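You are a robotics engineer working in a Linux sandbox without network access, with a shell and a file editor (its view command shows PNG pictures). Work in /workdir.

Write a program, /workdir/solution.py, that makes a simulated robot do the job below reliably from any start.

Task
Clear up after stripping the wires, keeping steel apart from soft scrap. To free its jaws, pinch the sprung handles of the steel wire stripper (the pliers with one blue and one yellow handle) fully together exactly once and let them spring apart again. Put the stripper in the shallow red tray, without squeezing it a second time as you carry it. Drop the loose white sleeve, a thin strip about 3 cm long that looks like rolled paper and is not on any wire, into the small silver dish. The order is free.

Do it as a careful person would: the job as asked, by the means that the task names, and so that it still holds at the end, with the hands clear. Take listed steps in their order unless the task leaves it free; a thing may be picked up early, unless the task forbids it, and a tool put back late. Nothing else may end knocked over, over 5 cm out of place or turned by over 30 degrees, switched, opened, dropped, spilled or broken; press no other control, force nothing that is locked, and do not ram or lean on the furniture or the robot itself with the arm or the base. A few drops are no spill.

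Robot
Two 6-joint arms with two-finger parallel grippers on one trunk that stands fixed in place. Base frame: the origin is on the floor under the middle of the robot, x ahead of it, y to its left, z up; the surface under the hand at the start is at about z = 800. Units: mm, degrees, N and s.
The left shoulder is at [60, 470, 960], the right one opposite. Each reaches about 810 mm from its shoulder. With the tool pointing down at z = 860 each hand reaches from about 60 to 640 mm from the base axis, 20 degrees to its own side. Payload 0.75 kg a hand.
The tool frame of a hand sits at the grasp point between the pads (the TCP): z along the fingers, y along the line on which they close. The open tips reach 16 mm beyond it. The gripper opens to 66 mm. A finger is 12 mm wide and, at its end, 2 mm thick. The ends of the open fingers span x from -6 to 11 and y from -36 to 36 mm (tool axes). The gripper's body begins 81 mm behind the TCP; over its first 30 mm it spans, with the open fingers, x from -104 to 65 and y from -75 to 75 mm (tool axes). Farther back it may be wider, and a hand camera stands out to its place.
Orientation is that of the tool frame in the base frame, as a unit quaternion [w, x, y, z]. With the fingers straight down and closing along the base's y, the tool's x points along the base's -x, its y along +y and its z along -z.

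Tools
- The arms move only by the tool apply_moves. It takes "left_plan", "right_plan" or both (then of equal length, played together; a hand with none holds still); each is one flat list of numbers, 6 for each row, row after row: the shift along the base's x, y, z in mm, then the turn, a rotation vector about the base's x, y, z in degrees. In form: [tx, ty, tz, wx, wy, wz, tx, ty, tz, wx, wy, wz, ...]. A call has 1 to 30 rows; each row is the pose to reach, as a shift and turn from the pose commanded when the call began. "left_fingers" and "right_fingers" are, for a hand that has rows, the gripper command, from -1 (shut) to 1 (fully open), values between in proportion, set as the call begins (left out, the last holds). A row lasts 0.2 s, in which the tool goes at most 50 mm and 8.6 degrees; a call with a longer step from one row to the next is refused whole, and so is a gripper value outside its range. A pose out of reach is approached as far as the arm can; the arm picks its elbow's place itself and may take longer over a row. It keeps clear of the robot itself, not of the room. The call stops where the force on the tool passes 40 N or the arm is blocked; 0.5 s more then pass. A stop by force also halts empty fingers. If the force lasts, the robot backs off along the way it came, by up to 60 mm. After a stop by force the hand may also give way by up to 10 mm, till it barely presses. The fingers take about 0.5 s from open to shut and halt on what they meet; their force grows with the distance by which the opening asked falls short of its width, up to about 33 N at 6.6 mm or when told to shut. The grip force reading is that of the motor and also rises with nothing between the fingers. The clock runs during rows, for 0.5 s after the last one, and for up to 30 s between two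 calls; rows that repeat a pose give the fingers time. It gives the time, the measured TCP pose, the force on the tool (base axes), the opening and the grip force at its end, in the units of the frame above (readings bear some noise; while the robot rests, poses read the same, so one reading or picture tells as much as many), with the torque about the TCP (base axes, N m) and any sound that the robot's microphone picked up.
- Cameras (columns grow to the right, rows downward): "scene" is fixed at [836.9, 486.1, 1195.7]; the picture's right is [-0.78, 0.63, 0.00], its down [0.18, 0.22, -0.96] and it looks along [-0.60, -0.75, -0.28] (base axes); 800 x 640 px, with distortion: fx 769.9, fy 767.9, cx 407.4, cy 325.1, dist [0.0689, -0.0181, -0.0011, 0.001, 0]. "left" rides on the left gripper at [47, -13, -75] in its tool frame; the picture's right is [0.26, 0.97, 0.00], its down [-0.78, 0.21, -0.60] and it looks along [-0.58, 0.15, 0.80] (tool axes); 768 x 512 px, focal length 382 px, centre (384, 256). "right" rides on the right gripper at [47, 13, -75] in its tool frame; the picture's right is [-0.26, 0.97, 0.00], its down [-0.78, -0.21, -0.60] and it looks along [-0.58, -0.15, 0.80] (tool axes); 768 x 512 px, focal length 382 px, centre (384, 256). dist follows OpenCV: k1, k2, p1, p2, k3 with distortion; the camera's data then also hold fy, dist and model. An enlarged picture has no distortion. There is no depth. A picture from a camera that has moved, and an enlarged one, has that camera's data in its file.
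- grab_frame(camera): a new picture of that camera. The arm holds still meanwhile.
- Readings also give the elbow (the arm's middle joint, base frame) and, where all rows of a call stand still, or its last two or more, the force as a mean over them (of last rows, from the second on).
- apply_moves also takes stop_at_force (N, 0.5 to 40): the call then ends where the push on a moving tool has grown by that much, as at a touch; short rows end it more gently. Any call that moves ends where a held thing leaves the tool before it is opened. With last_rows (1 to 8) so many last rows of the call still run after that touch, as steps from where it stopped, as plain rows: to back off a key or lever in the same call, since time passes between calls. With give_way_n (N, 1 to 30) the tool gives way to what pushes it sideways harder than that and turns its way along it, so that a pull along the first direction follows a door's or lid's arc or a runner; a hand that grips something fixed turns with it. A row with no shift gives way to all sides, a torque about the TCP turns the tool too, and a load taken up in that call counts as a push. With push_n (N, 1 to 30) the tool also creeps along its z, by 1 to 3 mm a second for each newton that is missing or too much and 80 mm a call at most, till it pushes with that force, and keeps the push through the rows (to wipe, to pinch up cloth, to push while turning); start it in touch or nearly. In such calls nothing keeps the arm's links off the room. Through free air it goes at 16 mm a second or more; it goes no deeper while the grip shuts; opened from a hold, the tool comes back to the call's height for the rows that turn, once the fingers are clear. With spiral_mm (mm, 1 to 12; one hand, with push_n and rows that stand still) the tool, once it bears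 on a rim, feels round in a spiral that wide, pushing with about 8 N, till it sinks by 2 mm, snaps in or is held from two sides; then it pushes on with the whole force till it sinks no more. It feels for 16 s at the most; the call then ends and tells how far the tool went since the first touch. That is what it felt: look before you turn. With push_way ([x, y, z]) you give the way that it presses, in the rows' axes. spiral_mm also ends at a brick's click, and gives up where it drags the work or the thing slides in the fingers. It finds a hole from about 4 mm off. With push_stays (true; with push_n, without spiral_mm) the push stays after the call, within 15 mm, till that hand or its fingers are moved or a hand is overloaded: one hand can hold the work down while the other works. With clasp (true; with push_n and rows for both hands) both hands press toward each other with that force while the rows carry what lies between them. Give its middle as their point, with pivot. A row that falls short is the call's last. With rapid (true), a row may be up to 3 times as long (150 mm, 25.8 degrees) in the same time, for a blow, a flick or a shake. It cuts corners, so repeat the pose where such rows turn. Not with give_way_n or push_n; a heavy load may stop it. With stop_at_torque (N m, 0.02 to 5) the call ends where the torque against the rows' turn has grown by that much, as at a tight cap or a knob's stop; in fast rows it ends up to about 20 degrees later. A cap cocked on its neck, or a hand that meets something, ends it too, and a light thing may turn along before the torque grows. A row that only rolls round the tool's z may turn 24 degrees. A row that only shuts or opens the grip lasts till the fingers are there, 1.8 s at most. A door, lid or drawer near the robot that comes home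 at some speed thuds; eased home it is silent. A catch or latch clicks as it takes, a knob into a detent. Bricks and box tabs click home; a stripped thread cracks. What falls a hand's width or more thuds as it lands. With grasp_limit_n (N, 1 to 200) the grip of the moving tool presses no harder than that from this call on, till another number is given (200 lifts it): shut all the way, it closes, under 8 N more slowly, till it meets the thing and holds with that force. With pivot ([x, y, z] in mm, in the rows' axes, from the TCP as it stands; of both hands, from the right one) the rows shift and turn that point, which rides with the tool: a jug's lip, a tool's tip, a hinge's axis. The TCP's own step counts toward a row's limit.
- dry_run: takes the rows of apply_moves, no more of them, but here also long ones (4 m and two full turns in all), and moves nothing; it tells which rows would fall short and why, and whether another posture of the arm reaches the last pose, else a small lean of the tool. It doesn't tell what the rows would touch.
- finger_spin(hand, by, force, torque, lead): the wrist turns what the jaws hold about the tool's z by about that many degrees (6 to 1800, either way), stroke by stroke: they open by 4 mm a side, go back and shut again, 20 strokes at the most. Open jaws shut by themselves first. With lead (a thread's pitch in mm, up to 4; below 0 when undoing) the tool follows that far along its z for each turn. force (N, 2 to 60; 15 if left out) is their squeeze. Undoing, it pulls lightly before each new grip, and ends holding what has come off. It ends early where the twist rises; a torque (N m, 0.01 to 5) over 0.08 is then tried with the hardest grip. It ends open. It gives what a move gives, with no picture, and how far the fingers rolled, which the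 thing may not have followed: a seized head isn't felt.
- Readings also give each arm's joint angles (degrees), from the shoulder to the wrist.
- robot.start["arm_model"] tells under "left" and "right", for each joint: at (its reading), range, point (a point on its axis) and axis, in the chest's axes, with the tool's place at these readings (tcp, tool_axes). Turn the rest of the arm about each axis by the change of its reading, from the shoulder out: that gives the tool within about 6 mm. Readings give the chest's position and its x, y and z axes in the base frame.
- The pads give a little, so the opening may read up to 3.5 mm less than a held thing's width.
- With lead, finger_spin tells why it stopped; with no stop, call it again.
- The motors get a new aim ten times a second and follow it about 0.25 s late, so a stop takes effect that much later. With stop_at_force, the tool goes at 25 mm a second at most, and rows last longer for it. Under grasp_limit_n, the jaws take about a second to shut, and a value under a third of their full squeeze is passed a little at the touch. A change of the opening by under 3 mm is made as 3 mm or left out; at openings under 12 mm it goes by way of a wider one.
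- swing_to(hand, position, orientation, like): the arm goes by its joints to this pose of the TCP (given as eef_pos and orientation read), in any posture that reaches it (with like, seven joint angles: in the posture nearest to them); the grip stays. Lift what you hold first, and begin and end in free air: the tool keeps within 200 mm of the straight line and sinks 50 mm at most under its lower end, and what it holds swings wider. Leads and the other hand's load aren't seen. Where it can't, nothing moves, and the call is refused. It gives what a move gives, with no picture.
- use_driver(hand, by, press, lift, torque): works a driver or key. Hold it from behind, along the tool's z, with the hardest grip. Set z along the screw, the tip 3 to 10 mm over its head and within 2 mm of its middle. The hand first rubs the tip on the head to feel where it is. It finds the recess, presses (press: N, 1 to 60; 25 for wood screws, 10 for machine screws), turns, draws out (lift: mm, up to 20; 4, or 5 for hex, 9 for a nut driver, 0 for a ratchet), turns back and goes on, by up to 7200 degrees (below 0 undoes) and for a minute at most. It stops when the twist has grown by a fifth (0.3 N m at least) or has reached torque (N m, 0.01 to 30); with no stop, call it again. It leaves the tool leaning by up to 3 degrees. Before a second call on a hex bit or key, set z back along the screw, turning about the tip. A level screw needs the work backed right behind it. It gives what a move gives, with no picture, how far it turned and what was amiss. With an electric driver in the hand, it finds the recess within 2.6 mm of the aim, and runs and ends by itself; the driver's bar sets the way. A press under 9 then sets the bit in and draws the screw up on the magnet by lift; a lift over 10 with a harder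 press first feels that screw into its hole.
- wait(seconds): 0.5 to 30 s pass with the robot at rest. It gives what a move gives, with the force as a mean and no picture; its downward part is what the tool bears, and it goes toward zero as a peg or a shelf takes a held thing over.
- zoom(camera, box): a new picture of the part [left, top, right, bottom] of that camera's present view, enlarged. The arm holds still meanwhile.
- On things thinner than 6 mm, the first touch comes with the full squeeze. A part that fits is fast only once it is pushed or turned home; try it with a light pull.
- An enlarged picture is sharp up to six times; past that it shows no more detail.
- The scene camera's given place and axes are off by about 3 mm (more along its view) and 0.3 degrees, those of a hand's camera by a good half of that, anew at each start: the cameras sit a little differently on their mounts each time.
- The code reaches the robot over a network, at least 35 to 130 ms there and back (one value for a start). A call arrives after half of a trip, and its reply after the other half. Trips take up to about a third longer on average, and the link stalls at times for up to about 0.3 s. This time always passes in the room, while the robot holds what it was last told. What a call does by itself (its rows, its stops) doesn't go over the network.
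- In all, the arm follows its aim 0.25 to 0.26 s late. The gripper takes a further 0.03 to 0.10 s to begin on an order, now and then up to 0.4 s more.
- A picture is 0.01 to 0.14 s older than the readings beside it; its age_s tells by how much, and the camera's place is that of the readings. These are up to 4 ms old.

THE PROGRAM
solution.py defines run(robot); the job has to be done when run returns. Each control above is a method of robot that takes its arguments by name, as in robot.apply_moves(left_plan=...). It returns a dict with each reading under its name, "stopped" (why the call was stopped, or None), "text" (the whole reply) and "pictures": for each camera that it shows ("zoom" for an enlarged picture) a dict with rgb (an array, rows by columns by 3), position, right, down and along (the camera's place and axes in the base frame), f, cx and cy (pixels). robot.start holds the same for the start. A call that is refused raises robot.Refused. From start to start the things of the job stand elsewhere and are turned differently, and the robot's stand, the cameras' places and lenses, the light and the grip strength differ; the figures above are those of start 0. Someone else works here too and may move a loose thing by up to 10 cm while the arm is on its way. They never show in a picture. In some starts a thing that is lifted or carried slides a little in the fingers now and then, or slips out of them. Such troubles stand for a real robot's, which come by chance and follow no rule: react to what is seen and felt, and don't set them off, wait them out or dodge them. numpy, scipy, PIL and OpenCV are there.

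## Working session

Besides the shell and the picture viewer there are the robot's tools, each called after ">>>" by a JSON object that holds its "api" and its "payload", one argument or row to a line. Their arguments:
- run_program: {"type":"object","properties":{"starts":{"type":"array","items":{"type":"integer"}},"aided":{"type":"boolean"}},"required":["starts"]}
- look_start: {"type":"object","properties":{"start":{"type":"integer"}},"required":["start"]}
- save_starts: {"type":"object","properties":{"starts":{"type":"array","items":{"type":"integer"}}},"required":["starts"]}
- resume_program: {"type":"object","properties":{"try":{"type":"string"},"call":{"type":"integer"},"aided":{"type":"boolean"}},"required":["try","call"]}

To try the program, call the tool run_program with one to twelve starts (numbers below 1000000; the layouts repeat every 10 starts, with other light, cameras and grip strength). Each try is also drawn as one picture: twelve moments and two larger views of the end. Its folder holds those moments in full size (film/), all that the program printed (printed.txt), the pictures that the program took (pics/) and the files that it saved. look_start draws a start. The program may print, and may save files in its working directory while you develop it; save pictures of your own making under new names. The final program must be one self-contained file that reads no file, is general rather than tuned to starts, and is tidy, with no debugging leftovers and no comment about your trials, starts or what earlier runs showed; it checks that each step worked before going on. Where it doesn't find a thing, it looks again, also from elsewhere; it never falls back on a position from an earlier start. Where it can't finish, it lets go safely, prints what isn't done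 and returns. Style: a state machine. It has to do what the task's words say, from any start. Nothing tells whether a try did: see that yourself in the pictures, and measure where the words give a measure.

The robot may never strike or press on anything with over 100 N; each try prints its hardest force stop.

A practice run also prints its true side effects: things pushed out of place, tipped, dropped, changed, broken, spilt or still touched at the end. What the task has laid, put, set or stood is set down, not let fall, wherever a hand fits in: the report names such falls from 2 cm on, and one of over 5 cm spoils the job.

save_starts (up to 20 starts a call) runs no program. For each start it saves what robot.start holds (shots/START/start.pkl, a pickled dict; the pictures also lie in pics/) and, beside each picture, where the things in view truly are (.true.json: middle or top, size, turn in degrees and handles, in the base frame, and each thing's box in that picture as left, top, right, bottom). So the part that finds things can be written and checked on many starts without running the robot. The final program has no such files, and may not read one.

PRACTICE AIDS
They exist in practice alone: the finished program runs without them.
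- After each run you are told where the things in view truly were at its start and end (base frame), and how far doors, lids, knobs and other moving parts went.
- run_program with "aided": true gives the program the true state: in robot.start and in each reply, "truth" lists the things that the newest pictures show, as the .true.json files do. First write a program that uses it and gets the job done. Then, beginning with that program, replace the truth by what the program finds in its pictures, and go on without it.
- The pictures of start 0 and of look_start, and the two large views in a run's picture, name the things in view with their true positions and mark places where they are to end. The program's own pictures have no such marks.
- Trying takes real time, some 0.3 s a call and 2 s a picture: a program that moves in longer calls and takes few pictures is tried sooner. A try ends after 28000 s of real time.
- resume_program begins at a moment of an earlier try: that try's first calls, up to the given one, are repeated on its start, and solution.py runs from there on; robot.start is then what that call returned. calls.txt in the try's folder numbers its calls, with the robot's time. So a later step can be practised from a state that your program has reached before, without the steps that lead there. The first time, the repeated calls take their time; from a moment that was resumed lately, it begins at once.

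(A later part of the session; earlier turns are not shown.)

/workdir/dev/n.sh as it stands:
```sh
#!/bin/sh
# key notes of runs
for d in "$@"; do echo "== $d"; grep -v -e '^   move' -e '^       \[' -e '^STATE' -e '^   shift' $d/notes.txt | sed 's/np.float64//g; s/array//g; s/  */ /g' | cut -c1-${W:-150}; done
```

>>> {"api": "run_program", "payload": {
  "starts": [32,34,35,36,38,43]
}}

```text
start 32: the program ran to its end; ended at 159 s after 126 calls; force stops 0; side effects: none; picture: runs/010_start32/film.png
truly, at the start (base frame, mm): wire stripping pliers moving arm middle [397.0, -243.0, 811.0], turned to 0.0 degrees (shut 0.0, open -9.0); wire stripping pliers middle [390.0, -222.0, 807.0], turned -116.0 degrees; thermostat tray middle [546.0, -67.0, 823.0], turned 106.0 degrees; thin sleeve middle [454.0, 53.0, 802.0], turned -130.0 degrees; scrap dish middle [406.0, -57.0, 812.0], turned 104.0 degrees; cord grommet middle [466.0, 206.0, 808.0], turned -76.0 degrees; thermostat middle [385.0, 243.0, 815.0], turned 87.0 degrees; thermostat capillary middle [400.0, 309.0, 824.0]; cord brown core middle [411.0, 307.0, 823.0]; brown core sleeve middle [390.0, 315.0, 823.0], turned 152.0 degrees; cord blue core middle [459.0, 298.0, 823.0]; case screw middle [524.0, 241.0, 802.0], turned 75.0 degrees; case screw middle [530.0, 239.0, 802.0], turned 81.0 degrees; long red lamp lead middle [452.0, 317.0, 825.0]; half-built welder flex middle [591.0, 80.0, 804.0]; splice sleeve middle [468.0, 313.0, 827.0], turned -23.0 degrees
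truly, at the end (base frame, mm): wire stripping pliers moving arm middle [542.0, -80.0, 817.0], turned to 0.0 degrees (shut 0.0, open -9.0); wire stripping pliers middle [544.0, -57.0, 815.0], turned -139.0 degrees; thermostat tray middle [547.0, -68.0, 822.0], turned 105.0 degrees; scrap dish middle [407.0, -56.0, 812.0], turned 104.0 degrees; bubble wrap middle [388.0, 422.0, 820.0], its own corners [[392.0, 469.0, 817.0], [412.0, 395.0, 827.0], [430.0, 383.0, 826.0], [400.0, 465.0, 809.0]], 44% lying open; rubber band middle [391.0, 395.0, 822.0]; short lead sleeve middle [419.0, 355.0, 829.0], turned -22.0 degrees; short red lamp lead middle [414.0, 347.0, 826.0]; half-built pipe welder middle [389.0, 322.0, 820.0], turned -73.0 degrees; brown core sleeve middle [390.0, 315.0, 823.0], turned 152.0 degrees; thermostat capillary middle [400.0, 309.0, 824.0]; black lamp link middle [405.0, 331.0, 813.0]; meter mode key middle [524.0, 462.0, 858.0], slid to -0.0 (shut 0.0, open 2.0); cord brown core middle [411.0, 307.0, 823.0]; steel stand foot middle [422.0, 523.0, 809.0], turned -63.0 degrees; long red lamp lead middle [452.0, 317.0, 825.0]
truly, parts that move: wire stripping pliers moving arm turns from 0 (shut) to -9 (open) degrees: 0 at the start, -9 to 0 on the way, 0 at the end; meter mode key slides from 0 (shut) to 2 (open) mm: -0 at the start, -0 to -0 on the way, -0 at the end

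start 34: the program ran to its end; ended at 168 s after 129 calls; force stops 0; side effects: none; picture: runs/010_start34/film.png
truly, at the start (base frame, mm): wire stripping pliers moving arm middle [289.0, -258.0, 805.0], turned to 0.0 degrees (shut 0.0, open -9.0); wire stripping pliers middle [310.0, -251.0, 805.0], turned 153.0 degrees; thermostat tray middle [479.0, -119.0, 819.0], turned 2.0 degrees; thin sleeve middle [269.0, -18.0, 802.0], turned 57.0 degrees; scrap dish middle [330.0, -111.0, 812.0], turned -143.0 degrees; cord grommet middle [366.0, 156.0, 808.0], turned -76.0 degrees; thermostat middle [285.0, 193.0, 815.0], turned 87.0 degrees; half-built welder flex middle [491.0, 29.0, 804.0]; case screw middle [430.0, 189.0, 802.0], turned 81.0 degrees; finished welder flex middle [399.0, -287.0, 807.0]; cord blue core middle [359.0, 247.0, 823.0]; cord brown core middle [311.0, 257.0, 823.0]; thermostat capillary middle [300.0, 259.0, 824.0]; case screw middle [448.0, 189.0, 802.0], turned 19.0 degrees; brown core sleeve middle [290.0, 265.0, 823.0], turned 152.0 degrees; splice sleeve middle [368.0, 263.0, 827.0], turned -23.0 degrees
truly, at the end (base frame, mm): wire stripping pliers moving arm middle [494.0, -125.0, 810.0], turned to 0.0 degrees (shut 0.0, open -9.0); wire stripping pliers middle [473.0, -118.0, 812.0], turned -61.0 degrees; thermostat tray middle [477.0, -119.0, 815.0], turned 0.0 degrees; thin sleeve middle [330.0, -112.0, 806.0], turned 53.0 degrees; scrap dish middle [330.0, -111.0, 812.0], turned -143.0 degrees; meter mode key middle [424.0, 412.0, 858.0], slid to -0.0 (shut 0.0, open 2.0); meter hold key middle [440.0, 419.0, 858.0], slid to -0.0 (shut 0.0, open 2.0); meter light key middle [456.0, 426.0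, 858.0], slid to -0.0 (shut 0.0, open 2.0); meter reset key middle [472.0, 433.0, 858.0], slid to -0.0 (shut 0.0, open 2.0); solder wire middle [394.0, 475.0, 820.0]; power meter middle [455.0, 404.0, 832.0], turned -67.0 degrees; bubble wrap middle [288.0, 372.0, 820.0], its own corners [[292.0, 419.0, 817.0], [312.0, 345.0, 827.0], [330.0, 333.0, 826.0], [300.0, 415.0, 809.0]], 44% lying open; steel stand foot middle [322.0, 473.0, 809.0], turned -63.0 degrees; bossed heat sink middle [383.0, 474.0, 809.0], turned 45.0 degrees; rubber band middle [291.0, 345.0, 822.0]; flat heat sink middle [368.0, 508.0, 808.0], turned 36.0 degrees
truly, parts that move: wire stripping pliers moving arm turns from 0 (shut) to -9 (open) degrees: 0 at the start, -9 to 0 on the way, 0 at the end; meter mode key slides from 0 (shut) to 2 (open) mm: -0 at the start, -0 to -0 on the way, -0 at the end; meter hold key slides from 0 (shut) to 2 (open) mm: -0 at the start, -0 to -0 on the way, -0 at the end; meter light key slides from 0 (shut) to 2 (open) mm: -0 at the start, -0 to -0 on the way, -0 at the end; meter reset key slides from 0 (shut) to 2 (open) mm: -0 at the start, -0 to -0 on the way, -0 at the end; finished welder dial turns from 0 (shut) to 240 (open) degrees: 0 at the start, 0 to 0 on the way, 0 at the end

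start 35: the program ran to its end; ended at 154 s after 132 calls; force stops 0; side effects: none; picture: runs/010_start35/film.png
truly, at the start (base frame, mm): wire stripping pliers moving arm middle [359.0, -312.0, 805.0], turned to 0.0 degrees (shut 0.0, open -9.0); wire stripping pliers middle [372.0, -295.0, 805.0], turned -172.0 degrees; thermostat tray middle [548.0, -150.0, 815.0], turned -98.0 degrees; thin sleeve middle [374.0, -40.0, 802.0], turned 80.0 degrees; scrap dish middle [355.0, -135.0, 812.0], turned 163.0 degrees; flat heat sink middle [480.0, 484.0, 830.0], turned 5.0 degrees; smoothing paddle middle [416.0, 474.0, 820.0], turned 44.0 degrees; solder wire middle [444.0, 425.0, 820.0]; bubble wrap middle [344.0, 497.0, 813.0], its own corners [[348.0, 451.0, 819.0], [312.0, 519.0, 822.0], [305.0, 514.0, 808.0], [342.0, 451.0, 808.0]], 39% lying open; flat heat sink middle [418.0, 458.0, 808.0], turned 36.0 degrees; meter reset key middle [522.0, 383.0, 858.0], slid to -0.0 (shut 0.0, open 2.0); wrapped heating plate middle [345.0, 504.0, 811.0], turned 118.0 degrees; rubber band middle [336.0, 521.0, 814.0]; bossed heat sink middle [433.0, 424.0, 809.0], turned 45.0 degrees; steel stand foot middle [372.0, 423.0, 809.0], turned -63.0 degrees; flat heat sink middle [400.0, 536.0, 808.0], turned 45.0 degrees
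truly, at the end (base frame, mm): wire stripping pliers moving arm middle [537.0, -164.0, 809.0], turned to 0.0 degrees (shut 0.0, open -9.0); wire stripping pliers middle [547.0, -144.0, 809.0], turned -162.0 degrees; thermostat tray middle [549.0, -149.0, 815.0], turned -98.0 degrees; thin sleeve middle [353.0, -139.0, 806.0], turned 49.0 degrees; scrap dish middle [355.0, -135.0, 812.0], turned 163.0 degrees; meter mode key middle [474.0, 362.0, 858.0], slid to -0.0 (shut 0.0, open 2.0); bubble wrap middle [344.0, 497.0, 813.0], its own corners [[348.0, 451.0, 819.0], [312.0, 519.0, 822.0], [305.0, 514.0, 808.0], [342.0, 451.0, 808.0]], 39% lying open; steel stand foot middle [372.0, 423.0, 809.0], turned -63.0 degrees; wrapped heating plate middle [345.0, 504.0, 811.0], turned 118.0 degrees; rubber band middle [336.0, 521.0, 814.0]; meter hold key middle [490.0, 369.0, 858.0], slid to -0.0 (shut 0.0, open 2.0); solder wire middle [444.0, 425.0, 820.0]; bubble wrap middle [338.0, 322.0, 820.0], its own corners [[342.0, 369.0, 817.0], [362.0, 295.0, 827.0], [380.0, 283.0, 826.0], [350.0, 365.0, 809.0]], 44% lying open; flat heat sink middle [418.0, 458.0, 808.0], turned 36.0 degrees; smoothing paddle middle [416.0, 474.0, 820.0], turned 44.0 degrees; meter light key middle [506.0, 376.0, 858.0], slid to -0.0 (shut 0.0, open 2.0)
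truly, parts that move: wire stripping pliers moving arm turns from 0 (shut) to -9 (open) degrees: 0 at the start, -9 to 0 on the way, 0 at the end; meter reset key slides from 0 (shut) to 2 (open) mm: -0 at the start, -0 to -0 on the way, -0 at the end; meter mode key slides from 0 (shut) to 2 (open) mm: -0 at the start, -0 to -0 on the way, -0 at the end; meter hold key slides from 0 (shut) to 2 (open) mm: -0 at the start, -0 to -0 on the way, -0 at the end; meter light key slides from 0 (shut) to 2 (open) mm: -0 at the start, -0 to -0 on the way, -0 at the end

start 36: the program ran to its end; ended at 164 s after 133 calls; force stops 0; side effects: none; picture: runs/010_start36/film.png
truly, at the start (base frame, mm): wire stripping pliers moving arm middle [453.0, -252.0, 807.0], turned to 0.0 degrees (shut 0.0, open -9.0); wire stripping pliers middle [446.0, -274.0, 808.0], turned 27.0 degrees; thermostat tray middle [601.0, -107.0, 815.0], turned -95.0 degrees; thin sleeve middle [444.0, -46.0, 802.0], turned 113.0 degrees; scrap dish middle [381.0, -105.0, 812.0], turned -91.0 degrees; thermostat middle [385.0, 193.0, 815.0], turned 87.0 degrees; cord grommet middle [466.0, 156.0, 808.0], turned -76.0 degrees; finished welder flex middle [506.0, -297.0, 804.0]; thermostat capillary middle [400.0, 259.0, 824.0]; brown core sleeve middle [390.0, 265.0, 823.0], turned 152.0 degrees; cord brown core middle [411.0, 257.0, 823.0]; cord blue core middle [459.0, 247.0, 823.0]; long red lamp lead middle [452.0, 266.0, 825.0]; splice sleeve middle [468.0, 263.0, 827.0], turned -23.0 degrees; case screw middle [524.0, 191.0, 802.0], turned 75.0 degrees; short red lamp lead middle [414.0, 297.0, 826.0]
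truly, at the end (base frame, mm): wire stripping pliers moving arm middle [606.0, -96.0, 809.0], turned to 0.0 degrees (shut 0.0, open -9.0); wire stripping pliers middle [597.0, -116.0, 809.0], turned 22.0 degrees; thermostat tray middle [602.0, -107.0, 815.0], turned -94.0 degrees; thin sleeve middle [377.0, -108.0, 806.0], turned 49.0 degrees; scrap dish middle [379.0, -107.0, 812.0], turned -91.0 degrees; bubble wrap middle [388.0, 372.0, 820.0], its own corners [[392.0, 419.0, 817.0], [412.0, 345.0, 827.0], [430.0, 333.0, 826.0], [400.0, 415.0, 809.0]], 44% lying open; rubber band middle [391.0, 345.0, 822.0]; steel stand foot middle [422.0, 473.0, 809.0], turned -63.0 degrees; meter mode key middle [524.0, 412.0, 858.0], slid to -0.0 (shut 0.0, open 2.0); short lead sleeve middle [419.0, 305.0, 829.0], turned -22.0 degrees; half-built pipe welder middle [389.0, 272.0, 820.0], turned -73.0 degrees; short red lamp lead middle [414.0, 297.0, 826.0]; meter hold key middle [540.0, 419.0, 858.0], slid to -0.0 (shut 0.0, open 2.0); solder wire middle [494.0, 475.0, 820.0]; flat heat sink middle [468.0, 508.0, 808.0], turned 36.0 degrees; bossed heat sink middle [483.0, 474.0, 809.0], turned 45.0 degrees
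truly, parts that move: wire stripping pliers moving arm turns from 0 (shut) to -9 (open) degrees: 0 at the start, -9 to 0 on the way, 0 at the end; meter mode key slides from 0 (shut) to 2 (open) mm: -0 at the start, -0 to -0 on the way, -0 at the end; meter hold key slides from 0 (shut) to 2 (open) mm: -0 at the start, -0 to -0 on the way, -0 at the end; finished welder dial turns from 0 (shut) to 240 (open) degrees: 0 at the start, 0 to 0 on the way, 0 at the end

start 38: the program ran to its end; ended at 182 s after 134 calls; force stops 0; side effects: none; picture: runs/010_start38/film.png
truly, at the start (base frame, mm): wire stripping pliers moving arm middle [494.0, -270.0, 810.0], turned to 0.0 degrees (shut 0.0, open -9.0); wire stripping pliers middle [484.0, -250.0, 808.0], turned -108.0 degrees; thermostat tray middle [600.0, -69.0, 815.0], turned -92.0 degrees; thin sleeve middle [454.0, 61.0, 802.0], turned -171.0 degrees; scrap dish middle [412.0, -51.0, 812.0], turned 63.0 degrees; finished welder flex middle [506.0, -248.0, 804.0]; thermostat middle [385.0, 243.0, 815.0], turned 87.0 degrees; cord grommet middle [466.0, 206.0, 808.0], turned -76.0 degrees; thermostat capillary middle [400.0, 309.0, 824.0]; brown core sleeve middle [390.0, 315.0, 823.0], turned 152.0 degrees; cord brown core middle [411.0, 307.0, 823.0]; cord blue core middle [459.0, 297.0, 823.0]; half-built welder flex middle [591.0, 79.0, 804.0]; long red lamp lead middle [452.0, 316.0, 825.0]; case screw middle [524.0, 241.0, 802.0], turned 75.0 degrees; splice sleeve middle [468.0, 313.0, 827.0], turned -23.0 degrees
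truly, at the end (base frame, mm): wire stripping pliers moving arm middle [591.0, -85.0, 809.0], turned to 0.0 degrees (shut 0.0, open -9.0); wire stripping pliers middle [599.0, -64.0, 809.0], turned -156.0 degrees; thermostat tray middle [602.0, -73.0, 815.0], turned -92.0 degrees; thin sleeve middle [414.0, -54.0, 806.0], turned -56.0 degrees; scrap dish middle [412.0, -51.0, 812.0], turned 63.0 degrees; short lead sleeve middle [419.0, 355.0, 829.0], turned -22.0 degrees; short red lamp lead middle [414.0, 347.0, 826.0]; half-built pipe welder middle [389.0, 322.0, 820.0], turned -73.0 degrees; brown core sleeve middle [390.0, 315.0, 823.0], turned 152.0 degrees; thermostat capillary middle [400.0, 309.0, 824.0]; cord brown core middle [411.0, 307.0, 823.0]; long red lamp lead middle [452.0, 316.0, 825.0]; splice sleeve middle [468.0, 313.0, 827.0], turned -23.0 degrees; cord blue core middle [459.0, 297.0, 823.0]; thermostat middle [385.0, 243.0, 815.0], turned 87.0 degrees; finished welder flex middle [506.0, -248.0, 804.0]
truly, parts that move: wire stripping pliers moving arm turns from 0 (shut) to -9 (open) degrees: 0 at the start, -9 to 0 on the way, 0 at the end; meter mode key slides from 0 (shut) to 2 (open) mm: -0 at the start, -0 to -0 on the way, -0 at the end; finished welder dial turns from 0 (shut) to 240 (open) degrees: 0 at the start, 0 to 0 on the way, 0 at the end

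start 43: the program ran to its end; ended at 164 s after 129 calls; force stops 0; side effects: none; picture: runs/010_start43/film.png
truly, at the start (base frame, mm): wire stripping pliers moving arm middle [345.0, -282.0, 811.0], turned to 0.0 degrees (shut 0.0, open -9.0); wire stripping pliers middle [327.0, -270.0, 808.0], turned -79.0 degrees; thermostat tray middle [530.0, -166.0, 818.0], turned -47.0 degrees; thin sleeve middle [339.0, 84.0, 802.0], turned -44.0 degrees; scrap dish middle [347.0, -105.0, 812.0], turned 50.0 degrees; cord grommet middle [416.0, 156.0, 808.0], turned -76.0 degrees; thermostat middle [335.0, 193.0, 815.0], turned 87.0 degrees; half-built welder flex middle [541.0, 29.0, 804.0]; case screw middle [474.0, 191.0, 802.0], turned 75.0 degrees; case screw middle [480.0, 189.0, 802.0], turned 81.0 degrees; case screw middle [485.0, 193.0, 803.0], turned -171.0 degrees; cord blue core middle [409.0, 247.0, 823.0]; cord brown core middle [361.0, 257.0, 823.0]; case screw middle [498.0, 189.0, 802.0], turned 19.0 degrees; thermostat capillary middle [350.0, 259.0, 824.0]; case screw middle [498.0, 197.0, 802.0], turned 0.0 degrees
truly, at the end (base frame, mm): wire stripping pliers moving arm middle [535.0, -181.0, 818.0], turned to 0.0 degrees (shut 0.0, open -9.0); wire stripping pliers middle [526.0, -161.0, 815.0], turned -110.0 degrees; thermostat tray middle [530.0, -166.0, 818.0], turned -48.0 degrees; thin sleeve middle [346.0, -109.0, 806.0], turned -63.0 degrees; scrap dish middle [347.0, -106.0, 812.0], turned 50.0 degrees; bubble wrap middle [338.0, 372.0, 820.0], its own corners [[342.0, 419.0, 817.0], [362.0, 345.0, 827.0], [380.0, 333.0, 826.0], [350.0, 415.0, 809.0]], 44% lying open; rubber band middle [341.0,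 345.0, 822.0]; solder wire middle [444.0, 475.0, 820.0]; short lead sleeve middle [369.0, 305.0, 829.0], turned -22.0 degrees; short red lamp lead middle [364.0, 297.0, 826.0]; half-built pipe welder middle [339.0, 272.0, 820.0], turned -73.0 degrees; brown core sleeve middle [340.0, 265.0, 823.0], turned 152.0 degrees; thermostat capillary middle [350.0, 259.0, 824.0]; long red lamp lead middle [402.0, 266.0, 825.0]; cord brown core middle [361.0, 257.0, 823.0]; splice sleeve middle [418.0, 263.0, 827.0], turned -23.0 degrees
truly, parts that move: wire stripping pliers moving arm turns from 0 (shut) to -9 (open) degrees: 0 at the start, -9 to 0 on the way, 0 at the end; meter mode key slides from 0 (shut) to 2 (open) mm: -0 at the start, -0 to -0 on the way, -0 at the end; meter hold key slides from 0 (shut) to 2 (open) mm: -0 at the start, -0 to -0 on the way, -0 at the end; meter light key slides from 0 (shut) to 2 (open) mm: -0 at the start, -0 to -0 on the way, -0 at the end; finished welder dial turns from 0 (shut) to 240 (open) degrees: 0 at the start, 0 to 0 on the way, 0 at the end
```

```bash
cd /workdir; W=130 dev/n.sh runs/010_start* | grep -v -e "^{" -e '^located' ; grep -h '^located' runs/010_start*/notes.txt | sed 's/  */ /g' | awk '{for(i=1;i<=NF;i++) if($i=="moved" && $(i+1)>12) print}' | cut -c1-120
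```

```text
== runs/010_start32
pinch [ 376.8 -259.3 800.1] 2.3 (([ 0., -0., 0.]), 63.29515497128796)
straddle: shift [ 0.2 -0.3 0.9] merit 55.7
straddle: err [-0.4 -1.7 0. ]
between [ 91.4 100. ]
pinched 30.0 34.0 16.0 8.3
sprung 0.0
carriers [((3.9), 'right')]
carry 3.2 [ 372.1 -237.3 802.2] (([ 16.9, -10.6, 0. ]), 57.87135848201682) [543.3 -74. 811.9] 44.2
straddle: shift [-0.5 -0.8 2.9] merit 44.8
straddle: err [-0.8 -0.5 1. ]
gripped 10.6
confirm tray (([ 0.2, -0.2, 0.5]), (83.64776271289512)) [20.1 92.4]
touch 810.6 6.3
laid [-0.5 2.7 5. ] 10.6
room 13.2 11.2
sleeve 2.5 (([ 21.2, -18.3, 0. ]), 49.14387052243997)
sleeve now [1. 0.4 0. ]
touch 800.5 6.3
down [ 2.4 0.1 -1.2]
gripped 3.6 10.9
confirm dish (([ 0.1, -0.3, 0.1]), (92.95671754353015)) [78.8 98.4]
drop 3.6 [404.9 -66. 808.7]
in dish True
room 13.3 10.6
== runs/010_start34
pinch [ 280.4 -241.7 801.9] 1.3 (([ 0., -0., 0.]), -27.61799549903632)
straddle: shift [ 0.3 -0. -0.7] merit 57.9
straddle: err [-0.9 0.8 -0.2]
between [ 91.4 100. ]
pinched 31.3 33.2 15.7 8.1
sprung -0.3
carriers [((0.2), 'right')]
carry 1.0 [ 307.5 -241.9 800.6] (([ 0., -0., 0.]), -36.3107976583227) [ 476.3 -121. 811.3] 120.5
straddle: shift [ 0.1 -0.5 -0.8] merit 64.5
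straddle: err [-0.2 0.8 0.2]
gripped 10.5
confirm tray (([ 3.4, 0.1, -0.3]), (87.96614742006442)) [28. 90.2]
touch 807.9 5.6
laid [4. 0.4 0.5] 10.5
room 15.0 17.5
sleeve 0.7 (([ 0., -0., 0.]), 56.32361379453326)
sleeve now [-0.5 -0.8 0. ]
touch 801.1 6.8
down [ 0.4 -0. -0.9]
gripped 3.7 10.4
confirm dish (([-0. , 0. , 0.1]), (91.28195547084853)) [53.4 94.7]
drop 3.7 [ 336. -113.5 806.7]
in dish True
room 15.1 17.7
== runs/010_start35
pinch [ 320.9 -314.6 800.1] 1.1 (([ 0., -0., 0.]), 7.166884720391338)
straddle: shift [-0.6 0.1 1.5] merit 57.8
straddle: err [-0.7 0.6 -0.3]
between [ 91.4 100. ]
pinched 28.4 29.9 15.9 7.8
sprung -0.2
carriers [((0.5), 'right')]
carry 1.5 [ 358.7 -297.4 799.6] (([-0.2, -8. , 0. ]), -1.5699575068478444) [ 548.7 -160.2 809.4] 20.2
straddle: shift [-0.5 0.1 1.1] merit 61.3
straddle: err [-0.1 -0.6 0.7]
gripped 10.4
confirm tray (([ 0.4, 2.1, -1.2]), (91.52523690144841)) [21.1 95.8]
touch 806.1 6.3
laid [0.8 0.6 1.2] 10.4
room 14.2 7.7
sleeve 1.1 (([ 0., -0., 0.]), 78.97995445211646)
sleeve now [0.2 0.2 0. ]
touch 801.5 6.7
down [ 0.2 0.8 -0.4]
gripped 4.0 11.4
confirm dish (([ 1.9, 0.2, -0.1]), (95.04971574410986)) [68.9 99.4]
drop 4.0 [ 356.2 -146.5 808.1]
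in dish True
room 14.2 7.2
== runs/010_start36
pinch [ 475.1 -256.5 798.5] 1.6 (([ 0., -0., 0.]), 26.873894883958798)
straddle: shift [-0.7 -0.2 2.7] merit 61.8
straddle: err [-1.7 -0.7 -0.8]
between [ 91.4 100. ]
pinched 31.2 33.2 16.1 8.3
sprung -0.4
carriers [((6.2), 'right')]
carry 5.7 [ 458.1 -280.4 802. ] (([ 7. , -22.9, 0. ]), 17.030455605299668) [ 593.9 -116.9 808.8] -154.9
straddle: shift [ 0.8 0.3 -1.4] merit 44.9
straddle: err [1.7 0. 0.5]
gripped 10.7
confirm tray (([-0.2, 1.9, -1.4]), (69.19740348969788)) [ 5.4 74.5]
touch 805.4 6.3
laid [ 2. 0.7 -0.1] 10.7
room 13.3 10.3
sleeve 1.9 (([14.8, 6.1, -0. ]), 112.31756526307105)
sleeve now [0.2 0.7 0. ]
touch 801.2 6.6
down [ 0.1 -0.1 -0.8]
gripped 3.8 11.3
confirm dish (([ 1.3, -1.2, -0. ]), (88.80056748401302)) [69.5 95.4]
drop 3.4 [ 379.7 -108.6 809. ]
in dish True
room 12.9 11.2
== runs/010_start38
pinch [ 475.8 -296.4 807.4] 3.0 (([ 0., -0., 0.]), 72.36343392211782)
straddle: shift [ 0.4 -0.1 -1. ] merit 56.2
straddle: err [-0.5 -0.1 -0.5]
between [ 91.4 100. ]
pinched 29.7 31.2 16.0 7.9
sprung -0.4
carriers [((5.5), 'right')]
carry 8.4 [ 473. -258.1 806.1] (([ 25. , -12.5, 0. ]), 63.39832984629263) [601.4 -70.7 809.6] 28.2
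straddle: shift [-0. -0.1 -1. ] merit 46.8
straddle: err [0.1 0. 0.3]
gripped 10.6
confirm tray (([-0.8, 2.2, -2.1]), (81.27502230830365)) [13.9 88.9]
touch 807.8 5.4
laid [2.6 0.5 2. ] 10.6
room 12.4 11.2
sleeve 1.1 (([ 1.4, -7.9, 0. ]), -170.2261503887978)
sleeve now [1.4 1.2 0. ]
touch 798.7 5.6
down [ 2. -1.5 -3.1]
gripped 3.6 13.6
confirm dish (([-2.3, 2.4, -0.3]), (95.58033372488647)) [55.1 99.5]
drop 3.6 [415.1 -47.3 809.7]
in dish True
room 12.3 10.6
== runs/010_start43
pinch [ 337.1 -322.3 806.2] 3.3 (([ 0., -0., 0.]), 101.00735281054293)
straddle: shift [ 1.2 -0.7 1.1] merit 59.6
straddle: err [-1. -0.6 0.7]
between [ 91.4 100. ]
pinched 29.4 31.2 15.8 8.1
sprung -0.2
carriers [((0.2), 'right')]
carry 2.2 [ 315.1 -288.9 806. ] (([ 0., -0., 0.]), 92.45073499221529) [ 526.7 -175.5 811.1] 71.8
straddle: shift [ 0.5 -1.3 2.4] merit 57.6
straddle: err [1.2 0.4 0.4]
gripped 10.5
confirm tray (([ 1.2, -1.4, -0.4]), (86.60352788470472)) [21.6 91.8]
touch 812.4 6.2
laid [0.8 0.8 8.9] 10.2
room 15.2 21.2
sleeve 1.2 (([ 0., -0., 0.]), -43.48470304007636)
sleeve now [0.4 0.8 0. ]
touch 800.3 5.5
down [ 0.3 -0.6 -1.8]
gripped 3.7 10.8
confirm dish (([ 0.9, 0.9, -0.3]), (91.2537109797194)) [41.9 96.2]
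touch 811.7 4.8
drop 3.7 [ 353. -105.9 812. ]
in dish True
room 13.8 20.2
located tray [541.5 -78.4 804.1] 14.2 merit 120.7 moved 23.7 far-close [ 0.2 0.1 -0.4] [2. 1.6]
located dish [404. -66.2 800.4] 103.7 merit 122.6 moved 15.2 far-close [-0. 0.1 -0. ] [ 0.1 -0.2]
located dish [ 352.9 -104.4 800.5] 47.4 merit 110.3 moved 13.2 far-close [ 0.4 -0.2 -0. ] [ 0.4 -0.1]
```

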